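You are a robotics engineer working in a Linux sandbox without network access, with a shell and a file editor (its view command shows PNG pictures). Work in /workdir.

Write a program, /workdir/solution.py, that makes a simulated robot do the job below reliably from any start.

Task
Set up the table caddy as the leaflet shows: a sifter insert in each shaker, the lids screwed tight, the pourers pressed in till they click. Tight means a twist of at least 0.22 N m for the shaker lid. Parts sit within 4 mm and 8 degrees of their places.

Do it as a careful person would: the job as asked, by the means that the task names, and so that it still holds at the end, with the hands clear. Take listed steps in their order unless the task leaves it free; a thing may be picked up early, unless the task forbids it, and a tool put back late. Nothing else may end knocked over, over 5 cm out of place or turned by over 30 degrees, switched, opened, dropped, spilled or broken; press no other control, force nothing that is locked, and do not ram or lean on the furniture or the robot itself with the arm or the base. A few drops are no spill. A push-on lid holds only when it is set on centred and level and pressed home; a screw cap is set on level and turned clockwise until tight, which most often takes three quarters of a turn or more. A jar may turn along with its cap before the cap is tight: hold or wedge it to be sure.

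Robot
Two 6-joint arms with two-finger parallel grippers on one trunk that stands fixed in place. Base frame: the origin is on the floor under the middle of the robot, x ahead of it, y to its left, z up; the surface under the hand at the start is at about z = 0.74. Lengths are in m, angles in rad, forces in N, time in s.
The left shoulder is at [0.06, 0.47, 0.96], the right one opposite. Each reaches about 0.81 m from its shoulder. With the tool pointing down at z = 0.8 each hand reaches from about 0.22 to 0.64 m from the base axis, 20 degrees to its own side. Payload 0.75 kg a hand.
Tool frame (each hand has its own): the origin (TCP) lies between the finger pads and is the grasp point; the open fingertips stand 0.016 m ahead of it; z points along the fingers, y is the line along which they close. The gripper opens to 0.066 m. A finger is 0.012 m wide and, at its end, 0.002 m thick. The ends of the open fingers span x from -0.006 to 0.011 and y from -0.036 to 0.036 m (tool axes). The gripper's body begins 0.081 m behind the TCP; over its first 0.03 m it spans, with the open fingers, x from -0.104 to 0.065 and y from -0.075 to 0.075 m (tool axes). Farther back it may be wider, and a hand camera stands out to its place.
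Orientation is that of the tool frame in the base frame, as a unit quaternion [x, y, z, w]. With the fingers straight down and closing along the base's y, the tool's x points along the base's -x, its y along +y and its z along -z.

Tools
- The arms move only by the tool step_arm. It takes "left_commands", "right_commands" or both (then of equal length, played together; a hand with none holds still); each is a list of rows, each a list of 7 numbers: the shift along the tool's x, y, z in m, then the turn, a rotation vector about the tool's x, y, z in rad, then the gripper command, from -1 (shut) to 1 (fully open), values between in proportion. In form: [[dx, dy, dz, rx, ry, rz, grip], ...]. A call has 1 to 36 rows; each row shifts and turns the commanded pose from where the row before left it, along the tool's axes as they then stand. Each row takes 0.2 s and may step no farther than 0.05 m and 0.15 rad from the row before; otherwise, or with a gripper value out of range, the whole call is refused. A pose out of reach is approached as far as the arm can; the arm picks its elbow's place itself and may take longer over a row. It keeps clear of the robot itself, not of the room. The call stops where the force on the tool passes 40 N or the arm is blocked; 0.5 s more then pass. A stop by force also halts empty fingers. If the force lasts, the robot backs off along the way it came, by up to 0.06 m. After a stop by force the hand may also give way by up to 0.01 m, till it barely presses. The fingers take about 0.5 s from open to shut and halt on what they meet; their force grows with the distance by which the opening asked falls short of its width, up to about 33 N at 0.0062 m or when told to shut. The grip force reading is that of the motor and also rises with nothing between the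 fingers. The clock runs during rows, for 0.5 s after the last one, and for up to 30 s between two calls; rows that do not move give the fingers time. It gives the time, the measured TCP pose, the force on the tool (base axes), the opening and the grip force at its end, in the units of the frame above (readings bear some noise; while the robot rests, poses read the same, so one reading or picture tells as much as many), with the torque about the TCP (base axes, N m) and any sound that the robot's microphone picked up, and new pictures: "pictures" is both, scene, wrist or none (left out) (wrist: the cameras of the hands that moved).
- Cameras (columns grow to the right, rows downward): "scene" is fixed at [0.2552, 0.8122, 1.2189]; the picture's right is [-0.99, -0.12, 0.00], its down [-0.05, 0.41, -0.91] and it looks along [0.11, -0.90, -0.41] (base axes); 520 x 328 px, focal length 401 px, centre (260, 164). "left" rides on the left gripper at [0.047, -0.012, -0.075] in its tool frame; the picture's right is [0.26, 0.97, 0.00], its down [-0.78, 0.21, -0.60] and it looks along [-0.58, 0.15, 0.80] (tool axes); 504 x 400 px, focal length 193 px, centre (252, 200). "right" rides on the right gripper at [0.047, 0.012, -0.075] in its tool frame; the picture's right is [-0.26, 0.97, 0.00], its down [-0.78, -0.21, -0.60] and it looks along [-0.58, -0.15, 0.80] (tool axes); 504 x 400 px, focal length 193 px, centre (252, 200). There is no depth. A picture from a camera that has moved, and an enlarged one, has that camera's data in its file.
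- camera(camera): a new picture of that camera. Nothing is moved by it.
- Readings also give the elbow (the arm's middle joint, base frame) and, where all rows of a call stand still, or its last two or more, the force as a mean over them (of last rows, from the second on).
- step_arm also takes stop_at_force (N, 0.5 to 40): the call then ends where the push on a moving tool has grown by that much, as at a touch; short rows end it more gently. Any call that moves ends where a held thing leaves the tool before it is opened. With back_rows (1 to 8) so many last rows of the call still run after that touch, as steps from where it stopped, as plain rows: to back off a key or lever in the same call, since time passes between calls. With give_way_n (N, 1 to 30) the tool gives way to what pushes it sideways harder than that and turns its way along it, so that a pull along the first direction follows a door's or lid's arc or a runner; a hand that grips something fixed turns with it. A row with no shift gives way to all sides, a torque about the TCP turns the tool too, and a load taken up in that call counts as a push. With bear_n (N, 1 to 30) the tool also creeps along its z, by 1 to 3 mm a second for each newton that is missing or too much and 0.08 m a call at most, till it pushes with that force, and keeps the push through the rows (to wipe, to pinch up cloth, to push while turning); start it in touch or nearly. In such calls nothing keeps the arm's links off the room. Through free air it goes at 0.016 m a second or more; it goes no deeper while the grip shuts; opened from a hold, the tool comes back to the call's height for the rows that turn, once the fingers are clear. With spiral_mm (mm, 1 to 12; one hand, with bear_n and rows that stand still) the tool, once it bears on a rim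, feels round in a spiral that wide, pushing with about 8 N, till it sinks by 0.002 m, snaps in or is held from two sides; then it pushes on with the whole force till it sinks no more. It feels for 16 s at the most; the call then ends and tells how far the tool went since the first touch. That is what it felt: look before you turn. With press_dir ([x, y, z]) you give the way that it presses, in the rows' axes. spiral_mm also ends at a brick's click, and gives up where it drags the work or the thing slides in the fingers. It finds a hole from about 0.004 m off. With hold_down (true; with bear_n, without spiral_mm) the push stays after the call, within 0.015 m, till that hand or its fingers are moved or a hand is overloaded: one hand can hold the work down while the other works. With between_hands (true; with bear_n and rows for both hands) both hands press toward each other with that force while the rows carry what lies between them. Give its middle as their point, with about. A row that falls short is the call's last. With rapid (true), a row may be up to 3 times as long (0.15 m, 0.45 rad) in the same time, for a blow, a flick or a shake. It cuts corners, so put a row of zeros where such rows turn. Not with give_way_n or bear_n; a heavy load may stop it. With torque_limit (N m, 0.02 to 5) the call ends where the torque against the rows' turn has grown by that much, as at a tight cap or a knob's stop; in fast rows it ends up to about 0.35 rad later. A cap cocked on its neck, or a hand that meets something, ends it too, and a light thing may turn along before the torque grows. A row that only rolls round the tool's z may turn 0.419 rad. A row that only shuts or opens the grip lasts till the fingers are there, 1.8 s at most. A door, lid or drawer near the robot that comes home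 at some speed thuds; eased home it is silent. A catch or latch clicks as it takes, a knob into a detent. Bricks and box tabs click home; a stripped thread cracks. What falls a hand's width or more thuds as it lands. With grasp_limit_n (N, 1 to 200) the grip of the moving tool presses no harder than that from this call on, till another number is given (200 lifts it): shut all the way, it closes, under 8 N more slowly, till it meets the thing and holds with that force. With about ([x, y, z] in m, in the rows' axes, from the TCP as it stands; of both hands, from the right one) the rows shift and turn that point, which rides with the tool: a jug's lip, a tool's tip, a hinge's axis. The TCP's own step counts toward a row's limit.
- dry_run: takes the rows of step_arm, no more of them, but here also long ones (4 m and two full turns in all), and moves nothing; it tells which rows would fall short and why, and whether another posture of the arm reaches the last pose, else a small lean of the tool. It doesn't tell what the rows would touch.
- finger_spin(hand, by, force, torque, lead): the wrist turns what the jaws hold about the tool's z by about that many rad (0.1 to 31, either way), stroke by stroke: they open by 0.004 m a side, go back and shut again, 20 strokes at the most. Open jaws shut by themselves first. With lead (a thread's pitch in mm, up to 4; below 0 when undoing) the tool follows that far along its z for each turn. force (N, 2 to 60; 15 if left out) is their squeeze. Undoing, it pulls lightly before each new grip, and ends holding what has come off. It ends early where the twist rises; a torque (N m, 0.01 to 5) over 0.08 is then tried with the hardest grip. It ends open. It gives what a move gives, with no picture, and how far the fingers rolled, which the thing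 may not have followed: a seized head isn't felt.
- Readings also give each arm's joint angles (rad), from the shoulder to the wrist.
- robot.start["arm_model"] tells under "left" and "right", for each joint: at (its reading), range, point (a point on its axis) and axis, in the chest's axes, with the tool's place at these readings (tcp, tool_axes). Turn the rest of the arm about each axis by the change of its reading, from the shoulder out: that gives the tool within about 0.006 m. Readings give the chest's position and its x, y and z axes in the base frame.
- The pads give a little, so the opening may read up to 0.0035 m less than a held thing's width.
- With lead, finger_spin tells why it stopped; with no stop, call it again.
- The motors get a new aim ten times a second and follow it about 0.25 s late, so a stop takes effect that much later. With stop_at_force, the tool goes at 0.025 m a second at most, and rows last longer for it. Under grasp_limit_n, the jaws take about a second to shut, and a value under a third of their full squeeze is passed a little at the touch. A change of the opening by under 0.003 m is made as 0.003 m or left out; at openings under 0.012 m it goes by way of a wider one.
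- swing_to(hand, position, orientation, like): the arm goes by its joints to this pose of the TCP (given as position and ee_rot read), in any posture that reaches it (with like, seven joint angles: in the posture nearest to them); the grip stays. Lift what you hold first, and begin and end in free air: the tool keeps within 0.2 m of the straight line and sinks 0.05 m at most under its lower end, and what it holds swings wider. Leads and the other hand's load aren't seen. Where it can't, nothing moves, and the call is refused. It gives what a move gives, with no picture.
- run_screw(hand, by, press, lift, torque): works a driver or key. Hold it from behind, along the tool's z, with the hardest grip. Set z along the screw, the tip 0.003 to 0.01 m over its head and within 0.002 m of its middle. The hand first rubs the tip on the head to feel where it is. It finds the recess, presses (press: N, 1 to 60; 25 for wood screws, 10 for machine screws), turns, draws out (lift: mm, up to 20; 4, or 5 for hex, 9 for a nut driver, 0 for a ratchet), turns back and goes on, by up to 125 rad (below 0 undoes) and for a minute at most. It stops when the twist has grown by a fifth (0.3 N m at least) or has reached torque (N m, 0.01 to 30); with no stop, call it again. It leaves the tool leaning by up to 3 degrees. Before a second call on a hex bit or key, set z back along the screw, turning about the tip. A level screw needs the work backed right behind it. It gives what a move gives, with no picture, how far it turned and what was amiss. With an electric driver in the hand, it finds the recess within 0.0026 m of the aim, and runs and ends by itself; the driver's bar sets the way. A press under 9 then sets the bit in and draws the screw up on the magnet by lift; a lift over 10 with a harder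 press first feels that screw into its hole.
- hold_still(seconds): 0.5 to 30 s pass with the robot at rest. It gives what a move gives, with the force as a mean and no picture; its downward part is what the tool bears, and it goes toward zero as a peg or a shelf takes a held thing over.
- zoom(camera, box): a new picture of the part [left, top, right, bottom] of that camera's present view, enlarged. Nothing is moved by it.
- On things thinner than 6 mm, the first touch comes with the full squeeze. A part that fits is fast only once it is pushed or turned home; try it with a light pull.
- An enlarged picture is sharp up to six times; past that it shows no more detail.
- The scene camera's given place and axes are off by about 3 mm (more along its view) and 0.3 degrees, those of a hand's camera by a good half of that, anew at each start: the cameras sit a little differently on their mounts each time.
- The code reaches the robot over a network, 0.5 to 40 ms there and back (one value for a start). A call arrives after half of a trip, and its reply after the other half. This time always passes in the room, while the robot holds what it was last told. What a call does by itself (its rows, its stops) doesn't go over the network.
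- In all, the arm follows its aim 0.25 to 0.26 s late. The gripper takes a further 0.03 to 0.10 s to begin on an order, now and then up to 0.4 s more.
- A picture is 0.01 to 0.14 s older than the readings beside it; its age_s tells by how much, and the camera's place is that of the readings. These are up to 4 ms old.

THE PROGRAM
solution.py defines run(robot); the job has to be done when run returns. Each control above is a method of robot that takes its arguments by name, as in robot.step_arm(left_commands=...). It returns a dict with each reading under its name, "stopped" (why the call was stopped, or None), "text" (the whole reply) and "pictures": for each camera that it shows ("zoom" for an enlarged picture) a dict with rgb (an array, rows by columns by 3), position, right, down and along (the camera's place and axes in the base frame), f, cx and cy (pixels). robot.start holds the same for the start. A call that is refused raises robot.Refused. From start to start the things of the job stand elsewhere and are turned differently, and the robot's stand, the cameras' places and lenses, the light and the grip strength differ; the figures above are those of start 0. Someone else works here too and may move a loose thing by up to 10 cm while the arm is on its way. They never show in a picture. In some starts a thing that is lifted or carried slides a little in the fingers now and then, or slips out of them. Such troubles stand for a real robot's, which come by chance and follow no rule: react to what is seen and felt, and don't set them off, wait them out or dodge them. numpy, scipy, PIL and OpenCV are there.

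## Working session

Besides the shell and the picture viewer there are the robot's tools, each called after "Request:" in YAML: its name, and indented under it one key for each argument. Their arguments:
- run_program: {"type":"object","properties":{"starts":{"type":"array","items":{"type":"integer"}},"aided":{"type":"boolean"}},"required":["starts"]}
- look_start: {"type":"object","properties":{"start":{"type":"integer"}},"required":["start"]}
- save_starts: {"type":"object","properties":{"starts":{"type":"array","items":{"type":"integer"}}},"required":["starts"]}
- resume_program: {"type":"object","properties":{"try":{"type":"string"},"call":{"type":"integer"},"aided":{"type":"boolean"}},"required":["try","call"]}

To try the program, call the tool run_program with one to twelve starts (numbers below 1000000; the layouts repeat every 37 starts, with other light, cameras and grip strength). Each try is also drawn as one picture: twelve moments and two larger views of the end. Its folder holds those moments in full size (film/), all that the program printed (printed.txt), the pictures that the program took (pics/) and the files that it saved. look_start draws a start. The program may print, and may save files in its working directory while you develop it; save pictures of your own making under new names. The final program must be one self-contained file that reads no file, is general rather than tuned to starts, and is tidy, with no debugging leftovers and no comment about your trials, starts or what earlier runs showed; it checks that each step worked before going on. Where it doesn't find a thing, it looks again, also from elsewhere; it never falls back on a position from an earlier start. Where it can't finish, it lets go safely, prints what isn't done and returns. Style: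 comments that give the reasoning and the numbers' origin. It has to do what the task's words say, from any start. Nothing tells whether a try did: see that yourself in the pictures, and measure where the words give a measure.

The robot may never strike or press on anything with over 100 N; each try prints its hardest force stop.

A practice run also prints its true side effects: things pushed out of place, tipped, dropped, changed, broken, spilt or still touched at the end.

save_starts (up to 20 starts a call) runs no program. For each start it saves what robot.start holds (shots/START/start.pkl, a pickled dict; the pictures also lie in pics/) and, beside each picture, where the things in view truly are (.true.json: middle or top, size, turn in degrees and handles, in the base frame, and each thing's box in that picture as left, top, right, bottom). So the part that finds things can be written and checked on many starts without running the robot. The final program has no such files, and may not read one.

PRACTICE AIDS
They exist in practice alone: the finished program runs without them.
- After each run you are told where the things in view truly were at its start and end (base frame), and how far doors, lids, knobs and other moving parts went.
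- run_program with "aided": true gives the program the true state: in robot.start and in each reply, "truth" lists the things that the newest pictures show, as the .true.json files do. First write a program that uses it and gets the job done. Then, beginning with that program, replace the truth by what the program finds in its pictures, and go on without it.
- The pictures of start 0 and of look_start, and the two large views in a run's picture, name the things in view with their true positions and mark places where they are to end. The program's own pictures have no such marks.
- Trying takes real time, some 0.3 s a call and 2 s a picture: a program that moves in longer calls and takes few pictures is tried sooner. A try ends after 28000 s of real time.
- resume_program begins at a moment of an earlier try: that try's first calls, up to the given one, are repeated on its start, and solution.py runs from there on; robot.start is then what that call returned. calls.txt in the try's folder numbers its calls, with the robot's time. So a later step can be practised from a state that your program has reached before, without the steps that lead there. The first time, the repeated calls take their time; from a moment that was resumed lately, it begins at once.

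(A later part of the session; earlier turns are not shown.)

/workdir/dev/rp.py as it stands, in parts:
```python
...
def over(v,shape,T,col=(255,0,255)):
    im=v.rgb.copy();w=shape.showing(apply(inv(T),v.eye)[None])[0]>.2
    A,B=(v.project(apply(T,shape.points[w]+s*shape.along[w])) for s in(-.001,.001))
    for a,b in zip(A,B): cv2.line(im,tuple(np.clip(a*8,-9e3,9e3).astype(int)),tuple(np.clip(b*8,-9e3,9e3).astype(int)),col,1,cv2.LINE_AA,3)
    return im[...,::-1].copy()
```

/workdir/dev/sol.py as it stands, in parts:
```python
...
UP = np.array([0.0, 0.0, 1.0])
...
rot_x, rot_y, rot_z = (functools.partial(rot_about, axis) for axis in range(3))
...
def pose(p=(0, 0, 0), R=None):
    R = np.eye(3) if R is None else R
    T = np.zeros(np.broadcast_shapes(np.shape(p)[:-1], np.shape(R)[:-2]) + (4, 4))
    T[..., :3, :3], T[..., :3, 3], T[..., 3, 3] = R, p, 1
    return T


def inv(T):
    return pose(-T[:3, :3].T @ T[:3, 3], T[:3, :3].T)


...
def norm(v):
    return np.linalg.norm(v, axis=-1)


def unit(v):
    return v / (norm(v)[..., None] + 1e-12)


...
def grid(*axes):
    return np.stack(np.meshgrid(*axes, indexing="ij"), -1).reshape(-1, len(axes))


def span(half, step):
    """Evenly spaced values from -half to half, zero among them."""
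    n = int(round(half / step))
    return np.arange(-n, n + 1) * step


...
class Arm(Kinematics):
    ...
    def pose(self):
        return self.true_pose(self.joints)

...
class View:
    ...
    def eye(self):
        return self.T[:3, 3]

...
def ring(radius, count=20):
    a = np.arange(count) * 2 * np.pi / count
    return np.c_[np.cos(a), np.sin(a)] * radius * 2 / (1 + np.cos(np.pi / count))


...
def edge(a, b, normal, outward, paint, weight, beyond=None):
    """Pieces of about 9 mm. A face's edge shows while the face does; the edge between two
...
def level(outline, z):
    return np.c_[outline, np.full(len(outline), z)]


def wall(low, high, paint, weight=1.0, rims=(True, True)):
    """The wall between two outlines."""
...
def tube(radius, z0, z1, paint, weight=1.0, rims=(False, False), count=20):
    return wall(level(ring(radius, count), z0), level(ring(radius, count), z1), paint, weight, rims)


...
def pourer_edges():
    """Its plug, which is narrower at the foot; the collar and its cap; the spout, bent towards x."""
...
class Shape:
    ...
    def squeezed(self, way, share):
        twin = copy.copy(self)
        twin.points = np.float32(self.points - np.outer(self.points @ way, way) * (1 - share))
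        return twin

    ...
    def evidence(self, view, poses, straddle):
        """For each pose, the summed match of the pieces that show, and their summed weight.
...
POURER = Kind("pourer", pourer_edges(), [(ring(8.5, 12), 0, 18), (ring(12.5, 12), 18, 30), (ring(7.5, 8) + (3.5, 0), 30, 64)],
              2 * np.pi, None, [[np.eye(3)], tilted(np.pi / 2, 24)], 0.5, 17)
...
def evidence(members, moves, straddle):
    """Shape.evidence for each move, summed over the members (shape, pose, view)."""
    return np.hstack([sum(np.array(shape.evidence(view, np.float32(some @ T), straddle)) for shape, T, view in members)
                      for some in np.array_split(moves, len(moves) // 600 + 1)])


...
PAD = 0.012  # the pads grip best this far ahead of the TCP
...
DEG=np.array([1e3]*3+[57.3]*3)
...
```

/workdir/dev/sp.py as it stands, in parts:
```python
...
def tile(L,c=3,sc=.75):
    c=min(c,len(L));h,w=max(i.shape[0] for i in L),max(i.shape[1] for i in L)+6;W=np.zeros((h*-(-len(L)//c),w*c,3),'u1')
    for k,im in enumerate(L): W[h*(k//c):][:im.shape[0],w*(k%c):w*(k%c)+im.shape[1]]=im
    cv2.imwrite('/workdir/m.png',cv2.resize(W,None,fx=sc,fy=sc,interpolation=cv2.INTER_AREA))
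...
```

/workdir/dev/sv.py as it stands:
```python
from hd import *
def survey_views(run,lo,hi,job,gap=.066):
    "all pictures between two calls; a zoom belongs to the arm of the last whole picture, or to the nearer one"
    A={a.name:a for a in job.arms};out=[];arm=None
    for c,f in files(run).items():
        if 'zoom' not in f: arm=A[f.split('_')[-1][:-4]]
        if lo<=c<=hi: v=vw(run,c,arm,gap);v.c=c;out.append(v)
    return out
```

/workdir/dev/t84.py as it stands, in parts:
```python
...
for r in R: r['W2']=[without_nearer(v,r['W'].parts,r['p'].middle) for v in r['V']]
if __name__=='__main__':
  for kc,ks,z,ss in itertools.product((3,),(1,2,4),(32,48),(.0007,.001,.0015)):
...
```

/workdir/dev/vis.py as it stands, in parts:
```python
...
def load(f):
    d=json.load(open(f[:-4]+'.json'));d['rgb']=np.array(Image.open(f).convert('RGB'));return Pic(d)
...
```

```bash
cd /workdir && cat src/50_shapes.py && cat dev/t94.py dev/t95.py
```

```text
# ---------------------------------------------------------------- the parts' shapes
# A shape is a list of short edge pieces. Its frame lies in the middle of its foot, z up.
# Measures are in mm here, taken from close pictures of the parts.

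def ring(radius, count=20):
    a = np.arange(count) * 2 * np.pi / count
    return np.c_[np.cos(a), np.sin(a)] * radius * 2 / (1 + np.cos(np.pi / count))


def square(half, corner):
    """A square with rounded corners."""
    return np.array([(half - corner) * np.sqrt(2) * compass((k + 0.5) * np.pi / 2)[:2]
                     + corner * compass((k + j / 2) * np.pi / 2)[:2] for k in range(4) for j in range(3)])


def edge(a, b, normal, outward, paint, weight, beyond=None):
    """Pieces of about 9 mm. A face's edge shows while the face does; the edge between two
    faces of a round wall (`beyond` is the second) shows where it is the wall's outline."""
    count = max(1, int(round(norm(b - a) / 9)))
    return [(a + (b - a) * (k + 0.5) / count, unit(b - a), normal, outward,
             np.zeros(3) if beyond is None else beyond, paint, weight * norm(b - a) / count)
            for k in range(count)]


def face(corners, paint, weight=1.0, hole=False):
    """A flat face or a mark on one; its corners go anticlockwise seen from outside."""
    corners = np.array(corners, float)
    following = np.roll(corners, -1, 0)
    normal = unit(np.cross(corners, following).sum(0))
    return sum((edge(a, b, normal, np.cross(unit(b - a), normal) * (-1 if hole else 1), paint, weight)
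                for a, b in zip(corners, following)), [])


def level(outline, z):
    return np.c_[outline, np.full(len(outline), z)]


def wall(low, high, paint, weight=1.0, rims=(True, True)):
    """The wall between two outlines."""
    along = unit(np.roll(low, -1, 0) - low)
    normals = unit(np.cross(along, high - low))
    pieces = []
    for k, n in enumerate(normals):
        j, rise = (k + 1) % len(low), np.cross(n, along[k])
        pieces += edge(low[k], high[k], n, unit(n + normals[k - 1]), paint, weight, normals[k - 1])
        if rims[0]:
            pieces += edge(low[k], low[j], n, -rise, paint, weight)
        if rims[1]:
            pieces += edge(high[k], high[j], n, rise, paint, weight)
    return pieces


def block(outline, z0, z1, paint, top=None, weight=1.0):
    low, high = level(outline, z0), level(outline, z1)
    return (wall(low, high, paint, weight, (True, False)) + face(high, top or paint, weight)
            + face(low[::-1], paint, weight))


def marks(left, right, low, high, distance, sides, paint, weight):
    """The same oblong mark on several upright sides, the first of them facing along y."""
    corners = np.array([[distance, left, low], [distance, right, low], [distance, right, high], [distance, left, high]])
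    return sum((face(corners @ rot_z(np.pi / 2 + 2 * np.pi * k / sides).T, paint, weight) for k in range(sides)), [])


def tube(radius, z0, z1, paint, weight=1.0, rims=(False, False), count=20):
    return wall(level(ring(radius, count), z0), level(ring(radius, count), z1), paint, weight, rims)


def disc(radius, z, paint, weight=1.0, hole=False, at=(0, 0), count=20):
    return face(level(ring(radius, count) + at, z), paint, weight, hole)


def skyline(radius, z, paint, weight=1.0):
    """The top rim of a round wall, where it is the part's outline."""
    corners = level(ring(radius), z)
    return sum((edge(a, b, n, unit(n + UP), paint, weight, UP) for a, b in zip(corners, np.roll(corners, -1, 0))
                for n in [np.cross(unit(b - a), UP)]), [])


def bottle_edges(label, contents, label_z, inner, filled, neck_z, height, neck, bore):
    return (marks(-15.3, 15.3, label_z - 8.1, label_z + 8.1, 22.6, 4, label, 2.0)
            + block(square(inner, 3.5), 3, filled, contents, weight=0.7)
            + tube(neck, neck_z, height, "glass", 0.3)
            + disc(neck, height, "glass", 0.3) + disc(bore, height, "glass", 0.3, True))


def insert_edges():
    return (tube(18, 7, 12.2, "white", 0.3, (True, False)) + disc(18.2, 12.5, "white", 0.5) + skyline(18.1, 12.6, "white")
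            + disc(2.4, 12.5, "black", 4.0, count=6)
            + tube(14.7, 0, 3, "white", 0.4, (True, False)) + face(level(ring(15), 0)[::-1], "white", 0.5))


def lid_edges():
    return (tube(22.5, 0.5, 19, "black", 1.0, (True, False)) + disc(22.3, 19.6, "lid top")
            + face(level(ring(22.5), 0.5)[::-1], "black"))


def pot_edges():
    return (tube(15, 0, 42.5, "mirror", 0.5, (True, False)) + disc(14.8, 43, "steel")
            + face(level(ring(14.8), 0)[::-1], "mirror")
            + tube(11, 46, 61, "picks", 1.0, (True, True), 12))


SHEET = np.array([(28, 1), (-28, 1), (-28, -1), (28, -1)])


def card_edges():
    """The sheet above its holder, its red band, and the stem and the bar of its number."""
    return (wall(level(SHEET, 15), level(SHEET, 100), "mirror", 0.7, (False, False)) + face(level(SHEET, 100), "paper", 0.5)
            + marks(-28, 28, 93.2, 100, 1, 2, "red", 1.0)
            + marks(3.3, 11.5, 29.5, 72, 1, 2, "red", 1.0) + marks(-15.5, 15.5, 37, 43.5, 1, 2, "red", 1.0))


def pourer_edges():
    """Its plug, which is narrower at the foot; the collar and its cap; the spout, bent towards x."""
    knee, tip = (level(ring(radius, 8), 0) @ rot_y(bend).T + at
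                 for radius, bend, at in [(3.5, 0.25, (0, 0, 47.7)), (2.5, 0.5, (8.2, 0, 63.7))])
    return (wall(level(ring(6.1, 12), 1), level(ring(8.1, 12), 5.6), "black", 1.0, (True, False))
            + tube(8.1, 5.6, 13, "black", count=12) + face(level(ring(6.1, 12), 1)[::-1], "black", 0.5)
            + tube(12.5, 18, 26.5, "black", 1.0, (True, False)) + disc(12.5, 27.5, "black")
            + face(level(ring(12.5), 18)[::-1], "black", 0.5)
            + disc(8.2, 30.2, "steel", count=12)
            + wall(level(ring(4.5, 8), 32), knee, "mirror", 0.5, (False, False))
            + wall(knee, tip, "mirror", 0.5, (False, False)) + face(tip, "mirror"))


def caddy_edges():
    """The rim of its top and of each pocket."""
    def oblong(x, y, length, width):
        return level((np.array([(-1, -1), (1, -1), (1, 1), (-1, 1)]) * (length / 2, width / 2) + (x, y)) * 1000, 0)
    return face(oblong(0, 0, *CADDY_SIZE), "rim", 0.5) + sum((face(oblong(*p), "wood", hole=True) for p in PLACES.values()), [])


def on_leaflet(left, right, low, high):
    """An oblong on the leaflet, which leans back by 30 degrees; x points away from its reader."""
    return np.array([(v / 2, -u, v * 0.866) for u, v in [(left, low), (right, low), (right, high), (left, high)]])


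def leaflet_edges():
    """The sheet, and its dark plan of the caddy."""
    return face(on_leaflet(-212, 212, 3, 303), "paper", 0.3)[::3] + face(on_leaflet(38, 162, 15, 83), "brown")[::2]


# Each paint as close pictures show it: its hue in degrees (the heading of the first two
# `tones`), how widely that strays, the least and the most saturation, and whether it is darker
# (-1) or lighter (1) than what lies beside it. Glare pales a colour and the board tinges it.
PAINTS = {
    "red": (15, 0.2, 0.3, 3, -1), "flakes": (45, 0.25, 0.15, 3, 0), "red oil": (25, 0.3, 0.08, 3, 0),
    "green": (116, 0.16, 0.25, 3, -1), "oregano": (105, 0.16, 0.1, 3, 0), "olive": (93, 0.1, 0.08, 3, 0),
    "yellow": (77, 0.1, 0.42, 3, -1), "cheese": (85, 0.16, 0.06, 0.5, 0),
    "blue": (230, 0.16, 0.12, 3, -1), "salt": (76, 0.16, -0.15, 0.17, 0),
    "purple": (-29, 0.3, 0.12, 3, -1), "vinegar": (70, 0.16, -0.1, 0.4, 0),
    "white": (56, 0.16, -0.15, 0.16, 1), "black": (62, 0.16, -0.15, 0.6, -1),
    "lid top": (68, 0.16, -0.15, 0.17, 0), "steel": (62, 0.16, -0.15, 0.2, 1),
    "mirror": (70, 0.16, -0.15, 0.7, 0), "picks": (66, 0.1, 0.1, 0.7, 0),
    "paper": (40, 0.16, -0.15, 0.25, 0), "glass": (90, 0.16, -0.3, 0.6, 0),
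    "brown": (42, 0.25, 0.05, 3, -1), "wood": (42, 0.25, 0.05, 3, 1), "rim": (42, 0.25, 0.05, 3, 0),
}


def paint_table(paints):
    hue, *rest = np.float32([PAINTS[p] for p in paints]).T
    return np.array([np.cos(np.radians(hue)), np.sin(np.radians(hue)), *rest])


def likeness(colours, c, s, strays, least, most):
    """From 0 to 1: how well colours match a paint, whose hue has this cosine and sine."""
    along = colours[..., 0] * c + colours[..., 1] * s
    across = (colours[..., 1] * c - colours[..., 0] * s) / (0.035 + strays * abs(along))
    return np.clip(np.minimum(along - least, most - along) * 10 + 0.5, 0, 1) * np.exp(-0.5 * across ** 2)


class Shape:
    def __init__(self, pieces):
        points, along, normal, outward, beyond, paints, weight = zip(*pieces)
        self.along, self.normal, self.outward, self.beyond = np.float32([along, normal, outward, beyond])
        self.points, self.weight = np.float32(points) / 1000, np.float32(weight) / 1000
        self.paints = np.array(paints)
        self.looks, self.tone = np.split(paint_table(paints), [5])
        self.tone = self.tone[0]
        self.outline = self.beyond.any(1)
        self.middle = (self.points.min(0) + self.points.max(0)) / 2

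    def squeezed(self, way, share):
        twin = copy.copy(self)
        twin.points = np.float32(self.points - np.outer(self.points @ way, way) * (1 - share))
        return twin

    def showing(self, eyes):
        """How plainly each piece shows from these places (n, 3) in the shape's frame."""
        facing = eyes @ self.normal.T - (self.points * self.normal).sum(1)
        turns_away = facing * (eyes @ self.beyond.T - (self.points * self.beyond).sum(1)) < 0
        facing /= norm(eyes - self.middle)[:, None]
        return np.where(self.outline, turns_away, np.clip((facing - 0.1) * 2.5, 0, 1))

    def evidence(self, view, poses, straddle):
        """For each pose, the summed match of the pieces that show, and their summed weight.

        A piece matches where its paint lies `straddle` m inside it and another colour outside."""
        local = np.float32(inv(view.T)) @ poses
        weight = self.showing(-np.einsum("kji,kj->ki", local[:, :3, :3], local[:, :3, 3])) * self.weight
        shown = np.flatnonzero(weight)
        k, n = np.divmod(shown, len(self.weight))
        ends = []  # pixels as complex numbers
        for s in (0, straddle):
            points = np.vstack([(self.points + np.float32(s) * self.outward).T, np.ones_like(self.weight)])
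            x, y, z = ((local[:, axis] @ points).take(shown) for axis in range(3))
            ends.append((x + 1j * y) * (np.float32(view.f) / np.maximum(z, 1e-4)) + complex(*view.centre))
        across = ends[1] - ends[0]
        across *= np.maximum(1.7 / (abs(across) + 1e-6), 1)  # a picture blurs an edge over 3 pixels
        sides = [uv.view(np.float32).reshape(-1, 2) for uv in (ends[0] - across, ends[0] + across)]
        weight = weight.take(shown) * sample(view.free, sides[0], True) * sample(view.free, sides[1], True)
        inside, outside = map(view.colours, sides)
        step, tone = inside - outside, self.tone[n]
        contrast = np.hypot(step[:, 0], step[:, 1]) + np.where(tone, tone * step[:, 2], abs(step[:, 2]))
        match = likeness(inside, *self.looks.take(n, 1)) * np.clip(contrast * 4 - 0.15, 0, 1)
        return np.bincount(k, weight * match, len(poses)), np.bincount(k, weight, len(poses))

    def match(self, views, poses, straddle, count=8):
        """From 0 to 1: how well the sharpest few views show this shape at each pose."""
        middles, poses = poses[:, :3, :3] @ self.middle + poses[:, :3, 3], np.float32(poses)
        cells, cell_of = np.unique(np.round(middles / 0.015) @ [1, 1j, 1e-3], return_index=True, return_inverse=True)[1:]
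        best = sharpest(views, middles[cells], count)
        good, seen = np.zeros(len(poses)), np.full(len(poses), 0.15 * self.weight.sum())
        batch = 200000 // len(self.weight)
        for view, chosen in zip(views, best):
            used = np.flatnonzero(chosen[cell_of])
            for k in range(0, len(used), batch):
                some = used[k:k + batch]
                a, b = self.evidence(view, poses[some], straddle)
                good[some] += a
                seen[some] += b
        return good / seen

    def snap(self, view, T, reach):
        """Finds the pieces within `reach` m. Returns them, their pixels, normals and the pixels' size."""
        size, R = view.pixel_size(apply(T, self.middle)), T[:3, :3].T
        n = (self.showing(apply(inv(T), view.eye)[None])[0] > 0.3) & view.sees(apply(T, self.points))
        n &= self.paints != "picks"  # they have no sharp outline
        if reach > 0.0015:
            n &= self.paints != "glass"  # too faint to be told from other edges nearby
        if not n.any():
            return np.zeros((0, 3)), np.zeros((0, 2)), np.zeros((0, 2)), size
        uv, normal, strength = view.snap(apply(T, self.points[n]), self.outward[n] @ R, self.along[n] @ R,
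                                         max(reach / size, 1.5), self.tone[n])
        ok = strength > 0.04
        return self.points[n][ok], uv[ok], normal[ok], size

    def fit(self, views, T, sigma, reaches=(0.003, 0.002, 0.001)):
        return fit_edges([(self, T, v) for v in views], apply(T, self.middle), sigma, reaches) @ T


def fit_edges(members, middle, sigma, reaches=(0.003, 0.002, 0.001), x=np.zeros(6)):
    """The one move that lays the edges of all members (shape, pose, view) on their pictures'.

    sigma tells how far they may shift and turn about `middle`; reaches, how far to look in each round."""
    def move(x):
        return nudged(pose(middle), x) @ pose(-middle)

    def residual(x):
        M = move(x)
        return np.concatenate([((v.project(apply(M @ T, p)) - uv) * normal).sum(1) * size
                               for (_, T, v), (p, uv, normal, size) in zip(members, edges)])

    for reach in reaches:
        edges = [shape.snap(v, move(x) @ T, reach) for shape, T, v in members]
        x = robust_fit(residual, sigma, reach / 2, x)[0]
    return move(x)
from sv import *
R=[r for r in pickle.load(open('held.pkl','rb')) if r['kind']==sys.argv[1]];out=[];J={}
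for r in R:
    job=J.get(r['run']) or J.setdefault(r['run'],ck(r['run'],r['c']));arm=[x for x in job.arms if x.name==r['arm']][0];v=vw(r['run'],r['c'],arm,r['gap'])
    f=Fake(v,KN[r['kind']],r['hold'],r['gap'],r['w']);m,H=locate_held(f,v)
    ch=between(inv(r['hold']),inv(H))*DEG;out.append((r,m,H))
    old=np.array(re.search(r'\[(.*?)\]',r['line']).group(1).split(),float)
    if len(sys.argv)>2 or norm(ch[:3])>3 or norm(ch[3:])>4 or norm(old[:3])>4: print(r['run'][1:3],r['run'][9:],r['c'],r['lean'],r['n'],r['line'].split()[3][:4],old.round().astype(int),'->','%.2f'%m,ch.round().astype(int))
print(len(R),np.percentile([o[1] for o in out],[0,5,25,50]).round(2))
pickle.dump(out,open('t94_%s.pkl'%sys.argv[1],'wb'))
from sv import *
R=pickle.load(open('held.pkl','rb'));L=[]
for key in sys.argv[1:]:
    a,b,c=key.split('_');r=next(r for r in R if r['run']==f'0{a}_start{b}' and r['c']==int(c))
    job=ck(r['run'],r['c']);arm=[x for x in job.arms if x.name==r['arm']][0];v=vw(r['run'],r['c'],arm,r['gap'])
    T=inv(r['hold']);shape=POURER.shape.squeezed(T[1,:3],min(r['gap']/r['w'],.97))
    pads=pose(UP*PAD,rot_y(np.arctan2(T[0,2],T[2,2])));B=v.tool@pads;T0=inv(pads)@T
    tw=grid(span(.01,.001),span(.001,.001),span(.008,.001),span(.1,.05),span(.7,.035))
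    M=B@pose(tw[:,:3],rot_y(tw[:,4])@rot_x(tw[:,3]))@T0
    sc=np.hstack([agreement([(shape,np.eye(4),v)],M[k:k+3000],.001) for k in range(0,len(M),3000)])
    print(key,[(round(p,2),round(sc[abs(tw[:,4]-p)<.01].max(),2)) for p in np.unique(tw[:,4])[::3]]);k=sc.argmax();print(' best',sc[k].round(2),(tw[k]*DEG[:5]).round())
    L+=[over(v,shape,B@T0)[:,70:-70],over(v,shape,M[k])[:,70:-70]]
tile(L,4,.85)
```

```bash
cd /workdir/dev && export OMP_NUM_THREADS=1 OPENBLAS_NUM_THREADS=1 && time python3 t95.py 49_176_1279 49_181_1322 49_181_1273 49_181_1369; cat sv.py | head -60; cat ../src/25_arm.py
```

```text
49_176_1279 [(np.float64(-0.7), np.float64(0.49)), (np.float64(-0.6), np.float64(0.48)), (np.float64(-0.49), np.float64(0.45)), (np.float64(-0.38), np.float64(0.43)), (np.float64(-0.28), np.float64(0.47)), (np.float64(-0.18), np.float64(0.46)), (np.float64(-0.07), np.float64(0.41)), (np.float64(0.04), np.float64(0.42)), (np.float64(0.14), np.float64(0.4)), (np.float64(0.25), np.float64(0.46)), (np.float64(0.35), np.float64(0.53)), (np.float64(0.46), np.float64(0.58)), (np.float64(0.56), np.float64(0.57)), (np.float64(0.66), np.float64(0.55))]
 best 0.59 [ 3. -1. -6. -3. 28.]
49_181_1322 [(np.float64(-0.7), np.float64(0.44)), (np.float64(-0.6), np.float64(0.38)), (np.float64(-0.49), np.float64(0.38)), (np.float64(-0.38), np.float64(0.37)), (np.float64(-0.28), np.float64(0.4)), (np.float64(-0.18), np.float64(0.39)), (np.float64(-0.07), np.float64(0.38)), (np.float64(0.04), np.float64(0.4)), (np.float64(0.14), np.float64(0.44)), (np.float64(0.25), np.float64(0.49)), (np.float64(0.35), np.float64(0.57)), (np.float64(0.46), np.float64(0.66)), (np.float64(0.56), np.float64(0.62)), (np.float64(0.66), np.float64(0.6))]
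 best 0.66 [ 0.  1. -3.  0. 26.]
49_181_1273 [(np.float64(-0.7), np.float64(0.4)), (np.float64(-0.6), np.float64(0.4)), (np.float64(-0.49), np.float64(0.41)), (np.float64(-0.38), np.float64(0.41)), (np.float64(-0.28), np.float64(0.41)), (np.float64(-0.18), np.float64(0.48)), (np.float64(-0.07), np.float64(0.55)), (np.float64(0.04), np.float64(0.55)), (np.float64(0.14), np.float64(0.57)), (np.float64(0.25), np.float64(0.62)), (np.float64(0.35), np.float64(0.61)), (np.float64(0.46), np.float64(0.66)), (np.float64(0.56), np.float64(0.63)), (np.float64(0.66), np.float64(0.59))]
 best 0.68 [-4.  1.  4.  6. 28.]
49_181_1369 [(np.float64(-0.7), np.float64(0.48)), (np.float64(-0.6), np.float64(0.43)), (np.float64(-0.49), np.float64(0.42)), (np.float64(-0.38), np.float64(0.41)), (np.float64(-0.28), np.float64(0.42)), (np.float64(-0.18), np.float64(0.44)), (np.float64(-0.07), np.float64(0.42)), (np.float64(0.04), np.float64(0.39)), (np.float64(0.14), np.float64(0.37)), (np.float64(0.25), np.float64(0.41)), (np.float64(0.35), np.float64(0.44)), (np.float64(0.46), np.float64(0.42)), (np.float64(0.56), np.float64(0.46)), (np.float64(0.66), np.float64(0.47))]
 best 0.49 [ 1.  0.  7. -6. 40.]
from hd import *
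def survey_views(run,lo,hi,job,gap=.066):
    "all pictures between two calls; a zoom belongs to the arm of the last whole picture, or to the nearer one"
    A={a.name:a for a in job.arms};out=[];arm=None
    for c,f in files(run).items():
        if 'zoom' not in f: arm=A[f.split('_')[-1][:-4]]
        if lo<=c<=hi: v=vw(run,c,arm,gap);v.c=c;out.append(v)
    return out
# ---------------------------------------------------------------- moving an arm
FULL_GAP, NO_GAP = 0.066, 0.0004  # shut on the card, the gap reads 0.001
STIFFNESS = np.array([120, 280, 250, 45, 110, 20.0])  # N m per rad, from pressing on the table


def usual_lead(q, way):
    """How far a soft joint rests short of its aim: from gravity, and from friction in the way that
    it last moved. Both grow with the links' lever arms (rad, found by stepping each joint to and fro)."""
    fore = np.sin(q[1] + q[2])
    hand = fore * np.cos(q[4]) + np.cos(q[1] + q[2]) * np.sin(q[4]) * np.cos(q[3])
    elbow = fore + hand / 2
    shoulder = np.sin(q[1] + DOG_LEG) + elbow
    return (way * [0.002, 0.0087 * shoulder, 0.0083, 0.0033, 0.0043, 0.0016]
            - [0, 0.004 + 0.0087 * shoulder, 0.0073 * elbow, 0, 0.005 * hand, 0])


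class Stopped(Exception):
    """A move ended early: it met something, or the held thing left the fingers."""


class Arm(Kinematics):
    """Moves one arm to true poses. It keeps track of the commanded pose, `aim`."""

    def __init__(self, robot, name):
        super().__init__(name, robot.start)
        self.robot = robot
        self.reply = robot.start
        self.aim = self.read_pose(self.reply)
        self.target = self.joints  # where the joints are meant to be
        self.way = np.zeros(6, int)  # the way that each joint last moved
        self.learnt = np.zeros((3, 6))  # for each way, what this arm needs beyond the usual lead
        self.opening = FULL_GAP
        self.engaged = False  # whether the fingers, or their load, are down among things
        self.clicks = 0
        self.taken_at = None  # the tool's pose at its last grasp
        self.load, self.hold, self.width = None, None, 0.0  # the held part, the tool in its frame, its width

    @property
    def joints(self):
        return self.inverse(self.read_pose(self.reply))

    @property
    def pose(self):
        return self.true_pose(self.joints)

    @property
    def gap(self):
        return self.reply[self.name + "_finger_gap"]

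    @property
    def goal(self):
        """Where the tool is meant to be."""
        return self.true_pose(self.target)

    @property
    def lead(self):
        """The joints' aim less their target."""
        return usual_lead(self.target, self.way) + self.learnt[self.way, range(6)]

    @property
    def load_pose(self):
        return self.pose @ inv(self.hold)

    def true_pose(self, q):
        return self.forward(q + self.offsets(q))

    def joints_for(self, T):
        q = self.inverse(T)
        if not np.isfinite(q).all():
            raise Stopped("out of reach")
        return q - self.offsets(q - self.errors[:6])

    def rows_to(self, T):
        """Rows from the aim to T, split to keep within 0.05 m and 0.15 rad each."""
        start, twist = self.aim, between(self.aim, T)
        count = int(max(norm(twist[:3]) / 0.049, norm(twist[3:]) / 0.149)) + 1
        rows = []
        for k in range(1, count + 1):
            goal = nudged(start, twist * k / count)
            step = inv(self.aim) @ goal
            rows.append([*step[:3, 3].tolist(), *rotvec(step[:3, :3]).tolist(),
                         2 * float(self.opening) / FULL_GAP - 1])
            self.aim = goal
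        return rows

    def send(self, rows, **options):
        for k in range(0, len(rows), 36):
            try:
                self.reply = self.robot.step_arm(**{self.name + "_commands": rows[k:k + 36]},
                                                 pictures="none", **options)
                why = self.reply["stopped"] or ("out of reach" in self.reply["text"] and "out of reach")
                self.clicks += "snap" in str(self.reply.get("heard"))
            except self.robot.Refused as refusal:
                why = str(refusal)
            if why:
                self.take_over()
                raise Stopped(why)

    def take_over(self):
        """After a stop or one of the robot's own skills, it goes on from where the tool is."""
        self.target = self.joints
        self.aim = self.forward(self.target + self.lead)

    def follow(self, path, **options):
        """Goes through these joint places, leading each joint by its friction."""
        rows = []
        for q in path:
            self.way = np.where(abs(q - self.target) > 0.0007, np.sign(q - self.target), self.way).astype(int)
            self.target = q
            rows += self.rows_to(self.forward(q + self.lead))
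        self.send(rows, **options)

    def line_path(self, start, T, step):
        twist = between(start, T)
        count = int(max(norm(twist[:3]) / step, norm(twist[3:]) / min(0.13, 8 * step))) + 1
        return [self.joints_for(nudged(start, twist * k / count)) for k in range(1, count + 1)]

    def line(self, *poses, step=0.03, **options):
        """Straight lines through these true poses, `step` m in each 0.2 s."""
        path = []
        for start, T in zip((self.goal,) + poses, poses):
            path += self.line_path(start, T, step)
        self.follow(path, **options)

    def trim(self):
        """After a move in free air: what each joint still misses goes into its lead."""
        if norm(self.goal[:3, 3] - self.pose[:3, 3]) > 0.008:  # more than friction explains
            note("ADRIFT", between(self.goal, self.pose) * DEG, (self.target - self.joints) * 1e3)  #D
            return self.fix_aim()
        miss = np.clip(self.target - self.joints, -0.008, 0.008)
        self.learnt += 0.15 * miss
        self.learnt[self.way, range(6)] += 0.3 * miss
        self.learnt = self.learnt.clip(-0.012, 0.012)

    def press(self, T, force):
        """Aims past a pose by as much as the joints give under a downward force, so that the
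        tool pushes straight and does not drift sideways."""
        q = self.target = self.joints_for(T)
        sink = (self.forward(q)[2, 3] - self.forward(q + 1e-4 * np.eye(6))[:, 2, 3]) / 1e-4
        self.send(self.rows_to(self.forward(q + self.lead + sink * force / STIFFNESS)))

    def twist(self, poses, torque):
        """Turns through these poses, one in each 0.2 s. Returns whether this torque ended it."""
        try:
            self.follow([self.joints_for(T) for T in poses], torque_limit=torque)
        except Stopped as why:
            if "torque" not in str(why):
                raise
            return True
        return False

    def grip(self, opening):
        self.opening = float(np.clip(opening, 0, FULL_GAP))
        self.send(self.rows_to(self.aim))

    def fix_aim(self):
        """Rows count on from the robot's own aim, which a stop or a row that falls short shifts unseen.
        Its joint move, here to where the tool should already be, makes that aim known again."""
        self.way = 0 * self.way
        aim = self.forward(self.target + self.lead)
        try:
            self.reply = self.robot.swing_to(hand=self.name, position=aim[:3, 3].tolist(),
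                                             orientation=Rotation.from_matrix(aim[:3, :3]).as_quat().tolist(),
                                             like=list(self.reply[self.name + "_joint angles"]))
        except self.robot.Refused:
            return
        self.aim = aim

    def travel(self, T, speed=1.0):
        """Along a straight line in joint space; at full speed the tool makes 0.2 m a second."""
        start, goal = self.target, self.joints_for(T)
        probe = self.forward(np.linspace(start, goal, 9))
        twists = np.array([between(a, b) for a, b in zip(probe, probe[1:])])
        count = int(8 * max(norm(twists[:, :3]).max() / 0.04, norm(twists[:, 3:]).max() / 0.135) / speed) + 1
        self.follow(np.linspace(start, goal, count + 1)[1:])

    def rest(self):
        """Lets the arm come to rest, since a picture is up to 0.14 s older than its readings."""
        self.reply = self.robot.hold_still(seconds=0.5)

    def look(self, box=None):
        """A picture of this hand's camera, or of a box in it (as shares of its size), enlarged."""
        if box is None:
            return View(self.robot.camera(camera=self.name)["pictures"][self.name], self, self.reply)
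        box = np.round(np.tile(self.frame, 2) * box).astype(int).tolist()
        return View(self.robot.zoom(camera=self.name, box=box)["pictures"]["zoom"], self, self.reply)

    def look_at(self, point, radius):
        """A picture enlarged to a ball round a point."""
        x, y, z = apply(inv(self.pose @ self.mount @ self.remount()), point)
        z = max(z, 0.02)
        half = np.clip(self.focal * radius * norm([x, y, z]) / z ** 2 / self.frame[1], 1 / 12, 1 / 2)
        middle = np.clip(self.focal * np.array([x, y]) / z / self.frame + 0.5, half, 1 - half)
        return self.look(np.r_[middle - half, middle + half])
real	0m7.718s
user	0m5.972s
sys	0m0.170s
```

View /workdir/m.png

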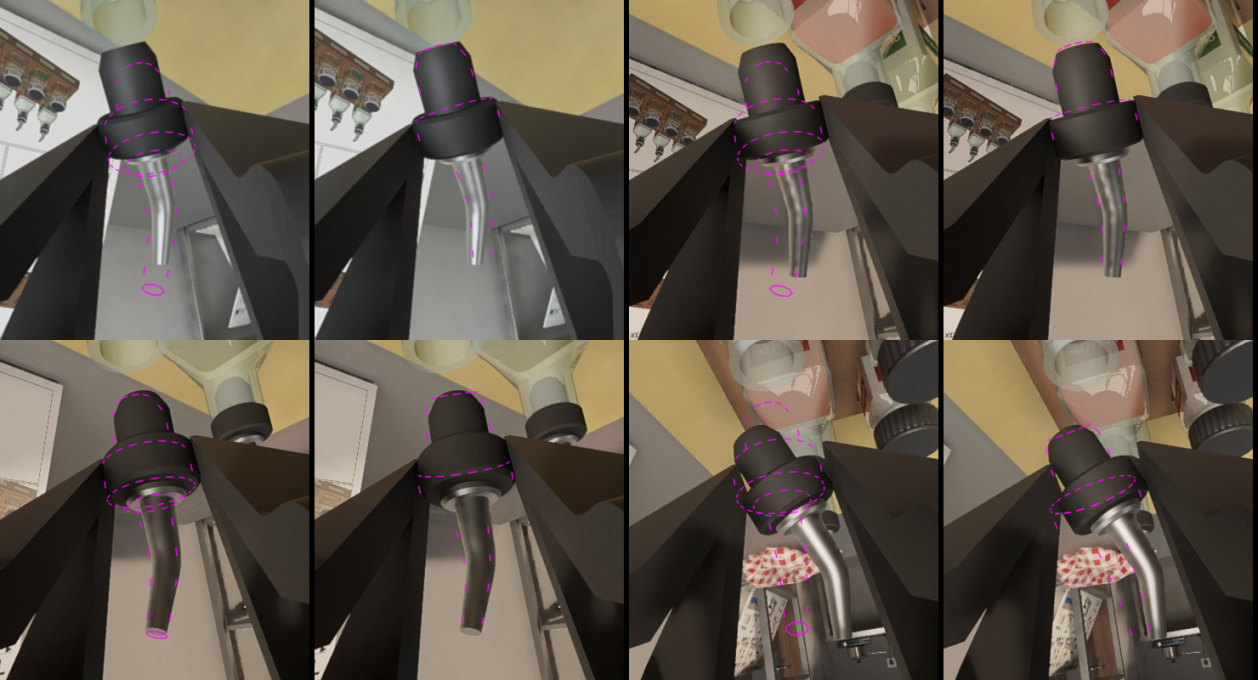

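```bash
cd /workdir/dev && export OMP_NUM_THREADS=1 OPENBLAS_NUM_THREADS=1 && grep -n "skyline" ../src/*.py && cat > t96.py <<'EOF'
from sv import *
import sol
def sky(corners, paint, weight=1.0):
    following = np.roll(corners, -1, 0)
    top = unit(np.cross(corners, following).sum(0))
    return sum((edge(a, b, n, unit(n + top), paint, weight, top) for a, b in zip(corners, following)
                for n in [np.cross(unit(b - a), top)]), [])
knee, tip = (level(ring(radius, 8), 0) @ rot_y(bend).T + at for radius, bend, at in [(3.5, 0.25, (0, 0, 47.7)), (2.5, 0.5, (8.2, 0, 63.7))])
def mk(wt=4,wp=2,ws=.5,wc=1):
    return Shape(wall(level(ring(6.1, 12), 1), level(ring(8.1, 12), 5.6), "black", wp, (True, False))
            + tube(8.1, 5.6, 13, "black", count=12)
            + sky(level(ring(12.5),27),"black",wc)
            + wall(level(ring(4.5, 8), 32), knee, "mirror", ws, (False, False))
            + wall(knee, tip, "mirror", ws, (False, False)) + sky(tip, "mirror", wt))
if __name__=='__main__':
    R=pickle.load(open('held.pkl','rb'));L=[]
    S=mk()
    for key in sys.argv[1:]:
        a,b,c=key.split('_');r=next(r for r in R if r['run']==f'0{a}_start{b}' and r['c']==int(c))
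        job=ck(r['run'],r['c']);arm=[x for x in job.arms if x.name==r['arm']][0];v=vw(r['run'],r['c'],arm,r['gap'])
        T=inv(r['hold']);shape=S.squeezed(T[1,:3],min(r['gap']/r['w'],.97))
        pads=pose(UP*PAD,rot_y(np.arctan2(T[0,2],T[2,2])));B=v.tool@pads;T0=inv(pads)@T
        tw=grid(span(.008,.002),[0],span(.008,.002),[0],span(.7,.05))
        M=B@pose(tw[:,:3],rot_y(tw[:,4])@rot_x(tw[:,3]))@T0
        g,s=evidence([(shape,np.eye(4),v)],M,.002);sc=g/(s+.02)
        print(key,' '.join('%.1f:%.2f/%.2f'%(p,sc[m].max(),s[m][sc[m].argmax()]) for p in np.unique(tw[:,4])[::2] for m in [abs(tw[:,4]-p)<.01]));k=sc.argmax();print(' best',sc[k].round(2),(tw[k]*DEG[:5]).round())
        L+=[over(v,shape,B@T0)[:,70:-70],over(v,shape,M[k])[:,70:-70]]
    tile(L,4,.85)
EOF
python3 t96.py 49_176_1279 49_181_1322 49_181_1273 49_181_1369
```

```text
../src/50_shapes.py:73:def skyline(radius, z, paint, weight=1.0):
../src/50_shapes.py:88:    return (tube(18, 7, 12.2, "white", 0.3, (True, False)) + disc(18.2, 12.5, "white", 0.5) + skyline(18.1, 12.6, "white")
../src/55_kinds.py:83:                      + skyline(18.1, 12.6, "mirror", 0.7) + tube(15, 0.5, 7.4, "mirror", 0.7, (True, False))),
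49_176_1279 -0.7:0.55/0.06 -0.6:0.55/0.06 -0.5:0.52/0.06 -0.4:0.57/0.08 -0.3:0.57/0.09 -0.2:0.52/0.10 -0.1:0.46/0.12 0.0:0.49/0.13 0.1:0.54/0.14 0.2:0.57/0.14 0.3:0.58/0.14 0.4:0.58/0.14 0.5:0.56/0.14 0.6:0.62/0.14 0.7:0.63/0.14
 best 0.63 [ 4.  0. -6.  0. 40.]
49_181_1322 -0.7:0.58/0.06 -0.6:0.56/0.05 -0.5:0.59/0.05 -0.4:0.56/0.07 -0.3:0.64/0.09 -0.2:0.69/0.11 -0.1:0.62/0.13 0.0:0.66/0.14 0.1:0.62/0.14 0.2:0.60/0.14 0.3:0.67/0.14 0.4:0.63/0.14 0.5:0.72/0.14 0.6:0.73/0.14 0.7:0.73/0.14
 best 0.74 [-2.  0.  0.  0. 37.]
49_181_1273 -0.7:0.58/0.06 -0.6:0.61/0.07 -0.5:0.57/0.10 -0.4:0.55/0.11 -0.3:0.57/0.13 -0.2:0.61/0.14 -0.1:0.75/0.14 0.0:0.72/0.14 0.1:0.75/0.15 0.2:0.77/0.15 0.3:0.73/0.14 0.4:0.69/0.14 0.5:0.69/0.15 0.6:0.70/0.15 0.7:0.63/0.15
 best 0.77 [ 6.  0. -2.  0. 11.]
49_181_1369 -0.7:0.53/0.07 -0.6:0.55/0.08 -0.5:0.52/0.11 -0.4:0.45/0.11 -0.3:0.44/0.12 -0.2:0.39/0.13 -0.1:0.46/0.14 0.0:0.47/0.14 0.1:0.45/0.14 0.2:0.46/0.15 0.3:0.47/0.14 0.4:0.56/0.14 0.5:0.54/0.14 0.6:0.48/0.14 0.7:0.50/0.14
 best 0.57 [  6.   0.  -4.   0. -37.]
```

View /workdir/m.png

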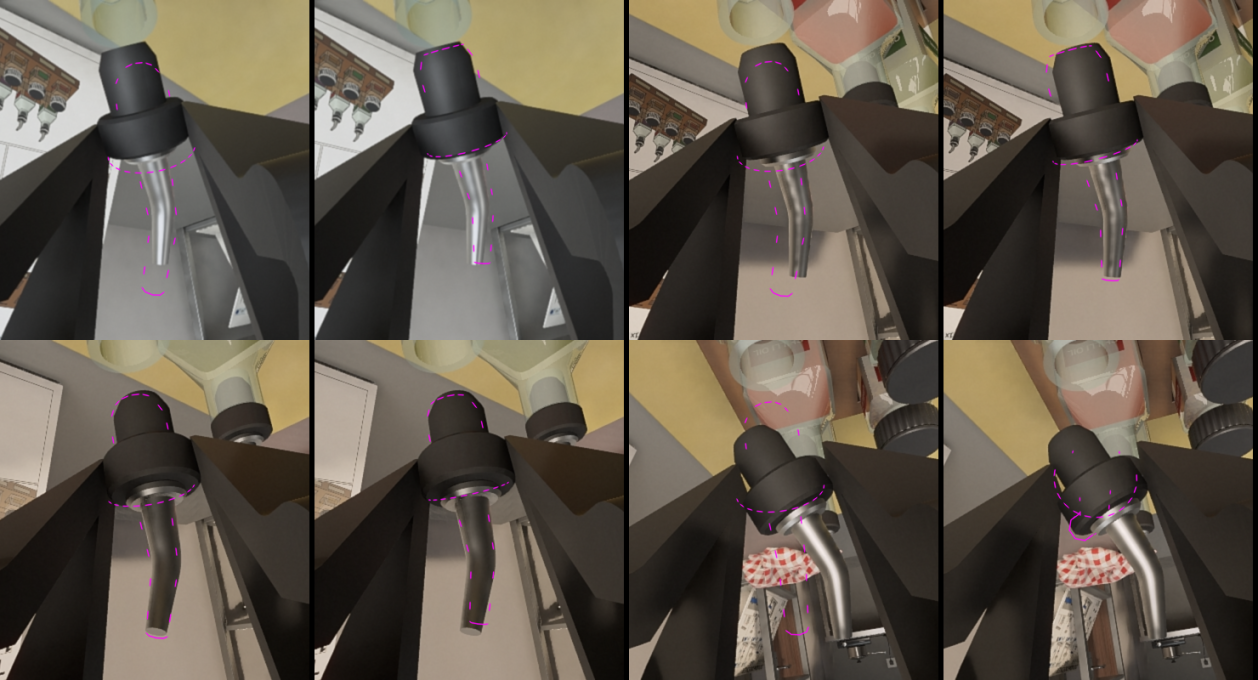

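```bash
cd /workdir/dev && export OMP_NUM_THREADS=1 OPENBLAS_NUM_THREADS=1 && cat > t97.py <<'EOF'
from t96 import *
R=[r for r in pickle.load(open('held.pkl','rb')) if r['kind']=='pourer'];J={};out=[]
shapes={'full':POURER.shape,'outl':mk(),'both':Shape(pourer_edges()+sky(level(ring(12.5),27),"black",1)+sky(tip,"mirror",3)+wall(level(ring(6.1, 12), 1), level(ring(8.1, 12), 5.6), "black", 1.5, (True, False)))}
tw=grid(span(.008,.002),[0],span(.008,.002),[0],span(.6,.05))
for r in R:
    job=J.get(r['run']) or J.setdefault(r['run'],ck(r['run'],r['c']));arm=[x for x in job.arms if x.name==r['arm']][0];v=vw(r['run'],r['c'],arm,r['gap'])
    T=inv(r['hold']);pads=pose(UP*PAD,rot_y(np.arctan2(T[0,2],T[2,2])));B=v.tool@pads;T0=inv(pads)@T
    M=B@pose(tw[:,:3],rot_y(tw[:,4]))@T0;d={}
    for n,S in shapes.items():
        shape=S.squeezed(T[1,:3],min(r['gap']/r['w'],.97))
        for st in (.001,.002): d[n,st]=evidence([(shape,np.eye(4),v)],M,st)
    out.append((r,d))
pickle.dump((tw,out),open('t97.pkl','wb'))
EOF
time python3 t97.py; cat > t98.py <<'EOF'
from sv import *
tw,out=pickle.load(open('t97.pkl','rb'))
un=np.log1p(norm(tw/[.0025,1,.0025,1,.05])**2);near=norm(tw[:,:3])<.0046
for key in out[0][1]:
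    L=[]
    for r,d in out:
        g,s=d[key];m=g/(np.maximum(s,s[un.argmin()])+.02)
        u=m[near&(abs(tw[:,4])<.11)].max();mm=np.where(near&(abs(tw[:,4])>.24),m,0);k=mm.argmax()
        L.append((mm[k]/u,u,mm[k],tw[k,4],r['run'][1:3]+'_'+r['run'][9:]+'_'+str(r['c'])))
    L.sort(reverse=True);print(key,len(L));print('  '+'\n  '.join('%.2f %.2f %.2f %.2f %s'%l for l in L[:9]))
EOF
python3 t98.py
```

```text
('full', 0.001) 161
  1.45 0.26 0.38 -0.40 42_145_1194
  1.42 0.20 0.28 -0.55 42_143_1070
  1.25 0.30 0.38 -0.60 42_143_1033
  1.25 0.31 0.39 -0.25 49_181_1369
  1.18 0.22 0.26 -0.60 42_143_1102
  1.11 0.33 0.37 -0.45 42_141_1048
  1.10 0.41 0.45 -0.45 43_156_1245
  1.09 0.29 0.32 0.40 49_176_1279
  1.09 0.59 0.64 -0.35 42_140_1101
('full', 0.002) 161
  1.50 0.26 0.40 -0.60 42_143_1033
  1.44 0.26 0.37 -0.50 42_143_1070
  1.24 0.25 0.31 -0.55 42_143_1102
  1.15 0.37 0.43 -0.25 42_145_1194
  1.15 0.40 0.46 -0.60 49_181_1369
  1.09 0.54 0.58 -0.25 43_147_1212
  1.09 0.53 0.58 -0.25 47_165_1254
  1.08 0.62 0.67 -0.35 43_156_1282
  1.08 0.50 0.54 -0.25 43_154_1099
('outl', 0.001) 161
  2.13 0.23 0.49 -0.40 42_145_1194
  1.69 0.10 0.18 -0.55 42_143_1070
  1.51 0.36 0.55 0.60 49_181_1322
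  1.43 0.35 0.49 -0.50 42_143_1102
  1.37 0.54 0.74 0.30 49_171_1330
  1.32 0.31 0.41 0.25 49_181_1369
  1.31 0.23 0.31 -0.60 42_143_1033
  1.27 0.39 0.50 0.30 42_141_1048
  1.24 0.46 0.57 0.30 42_137_1143
('outl', 0.002) 161
  2.11 0.13 0.28 -0.55 42_143_1070
  1.94 0.19 0.37 -0.60 42_143_1033
  1.57 0.32 0.50 -0.40 42_145_1194
  1.38 0.53 0.73 0.55 49_181_1322
  1.24 0.54 0.67 0.60 42_137_1143
  1.19 0.52 0.62 0.60 49_176_1279
  1.17 0.37 0.44 -0.60 42_143_1102
  1.16 0.38 0.44 -0.25 42_143_1249
  1.11 0.56 0.63 0.50 42_142_1115
('both', 0.001) 161
  1.91 0.23 0.43 -0.40 42_145_1194
  1.51 0.17 0.26 -0.55 42_143_1070
  1.42 0.26 0.37 -0.50 42_143_1102
  1.25 0.41 0.51 0.25 49_171_1330
  1.21 0.28 0.34 -0.60 42_143_1033
  1.19 0.31 0.37 -0.25 49_181_1369
  1.17 0.22 0.26 -0.30 42_143_1249
  1.11 0.53 0.59 -0.40 43_156_1282
  1.10 0.34 0.38 0.40 49_176_1279
('both', 0.002) 161
  1.72 0.22 0.38 -0.55 42_143_1070
  1.37 0.23 0.31 -0.55 42_143_1033
  1.33 0.35 0.47 -0.40 42_145_1194
  1.17 0.29 0.34 -0.35 42_143_1249
  1.15 0.42 0.48 -0.35 49_181_1369
  1.13 0.34 0.38 -0.60 42_143_1102
  1.09 0.46 0.50 0.25 49_176_1279
  1.08 0.66 0.71 -0.35 43_156_1282
  1.07 0.55 0.59 -0.25 43_147_1212
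real	0m16.081s
user	0m12.856s
sys	0m2.554s
```

```bash
cd /workdir/dev && export OMP_NUM_THREADS=1 OPENBLAS_NUM_THREADS=1 && cat t91.py && python3 t91.py | sort -k1,1 | cut -c1-150 | tail -130 | awk 'NR%1==0' | head -130 > /tmp/t91.txt; wc -l /tmp/t91.txt; head -8 /tmp/t91.txt
```

```text
from rp import *
import glob
for d in sorted(glob.glob('/workdir/runs/04[379]_*')):
  run=os.path.basename(d)
  for L in legs(run):
    if L['kind'] is not POURER: continue
    ev=L['ev'];g=[e for e in ev if e[1]=='grip']
    if not g: continue
    k=next((i for i,e in enumerate(ev) if e[1] in('POINT',)),len(ev));ev=ev[:k]
    h=[e for e in ev if e[1]=='held'];at=[e for e in ev if e[1]=='at' and e[0]<g[0][0]]
    ins=[re.search(r'\[(.*?)\]',e[2]).group(1).split()[2] for e in ev if e[1] in('in','wiggle')]
    pr=[e for e in ev if e[1]=='press'];sn=any('snap' in e[2] for e in ev)
    print(run[1:3],run[9:],g[0][0],L['arm'][0],'%5.2f'%L['lean'],'z%.3f'%L['p'][2],(L['seat'] or '')[:4],'at',' '.join(at[-1][2].split()[3:6]),'gap',g[0][2].split()[3],'|',(h[0][2].split()[3][:4]+' '+h[0][2].split()[-1]+' '+' '.join(h[0][2].split()[4:10])) if h else '-','|',ins[-1] if ins else '',len(ins),len(pr),'ok' if sn else '--','T' if any(e[1]=='TROUBLE' for e in ev) else '')
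120 /tmp/t91.txt
43 147 1108 r  0.60 z0.790 chil at [-1.3 -2.5 -0.8 gap 0.0155 | 0.50 0.0233 [-0.4 -0.6 0.0 -1.3 -0.4 -1.3] | -10.6 2 0 -- 
43 147 1136 l  0.45 z0.902 oliv at [-0.2 -0.7 0.5 gap 0.0234 | 0.56 0.0234 [-0.8 1.5 -0.3 -0.5 -0.0 0.5] | -15.0 2 3 ok 
43 147 1171 r  0.60 z0.790 chil at [-0.9 -1.9 -0.9 gap 0.0155 | 0.53 0.0232 [0.3 -0.5 -0.9 3.2 0.3 3.3] | -14.1 2 5 ok 
43 147 1207 r  0.45 z0.790 vine at [0.6 -0.7 -1.1 gap 0.0154 | 0.55 0.0232 [-0.9 -0.4 -0.9 -2.1 -0.0 -2.8] | -14.8 2 3 ok 
43 148 1051 r  0.60 z0.790 oliv at [-0.5 -1.7 -0.6 gap 0.0166 | 0.56 0.0234 [-0.1 -0.3 0.2 -0.3 -0.3 -0.3] | -13.7 2 4 ok 
43 148 1096 r  0.45 z0.791 chil at [-0.1 -0.5 -0.1 gap 0.0166 | 0.59 0.0234 [1.9 -0.3 -0.4 -1.0 1.1 -1.3] | -12.4 2 3 ok 
43 148 1130 r  0.60 z0.790 vine at [0.5 -0.1 -1.2 gap 0.0202 | 0.59 0.0234 [-0.2 -0.6 -1.0 0.1 0.0 0.1] | -15.1 2 3 ok 
43 149 1027 r  0.30 z0.789 vine at [1.1 0.6 0.1 gap 0.0157 | 0.54 0.0232 [-0.4 0.5 -0.2 0.7 0.1 0.8] | -13.3 2 4 ok 
```

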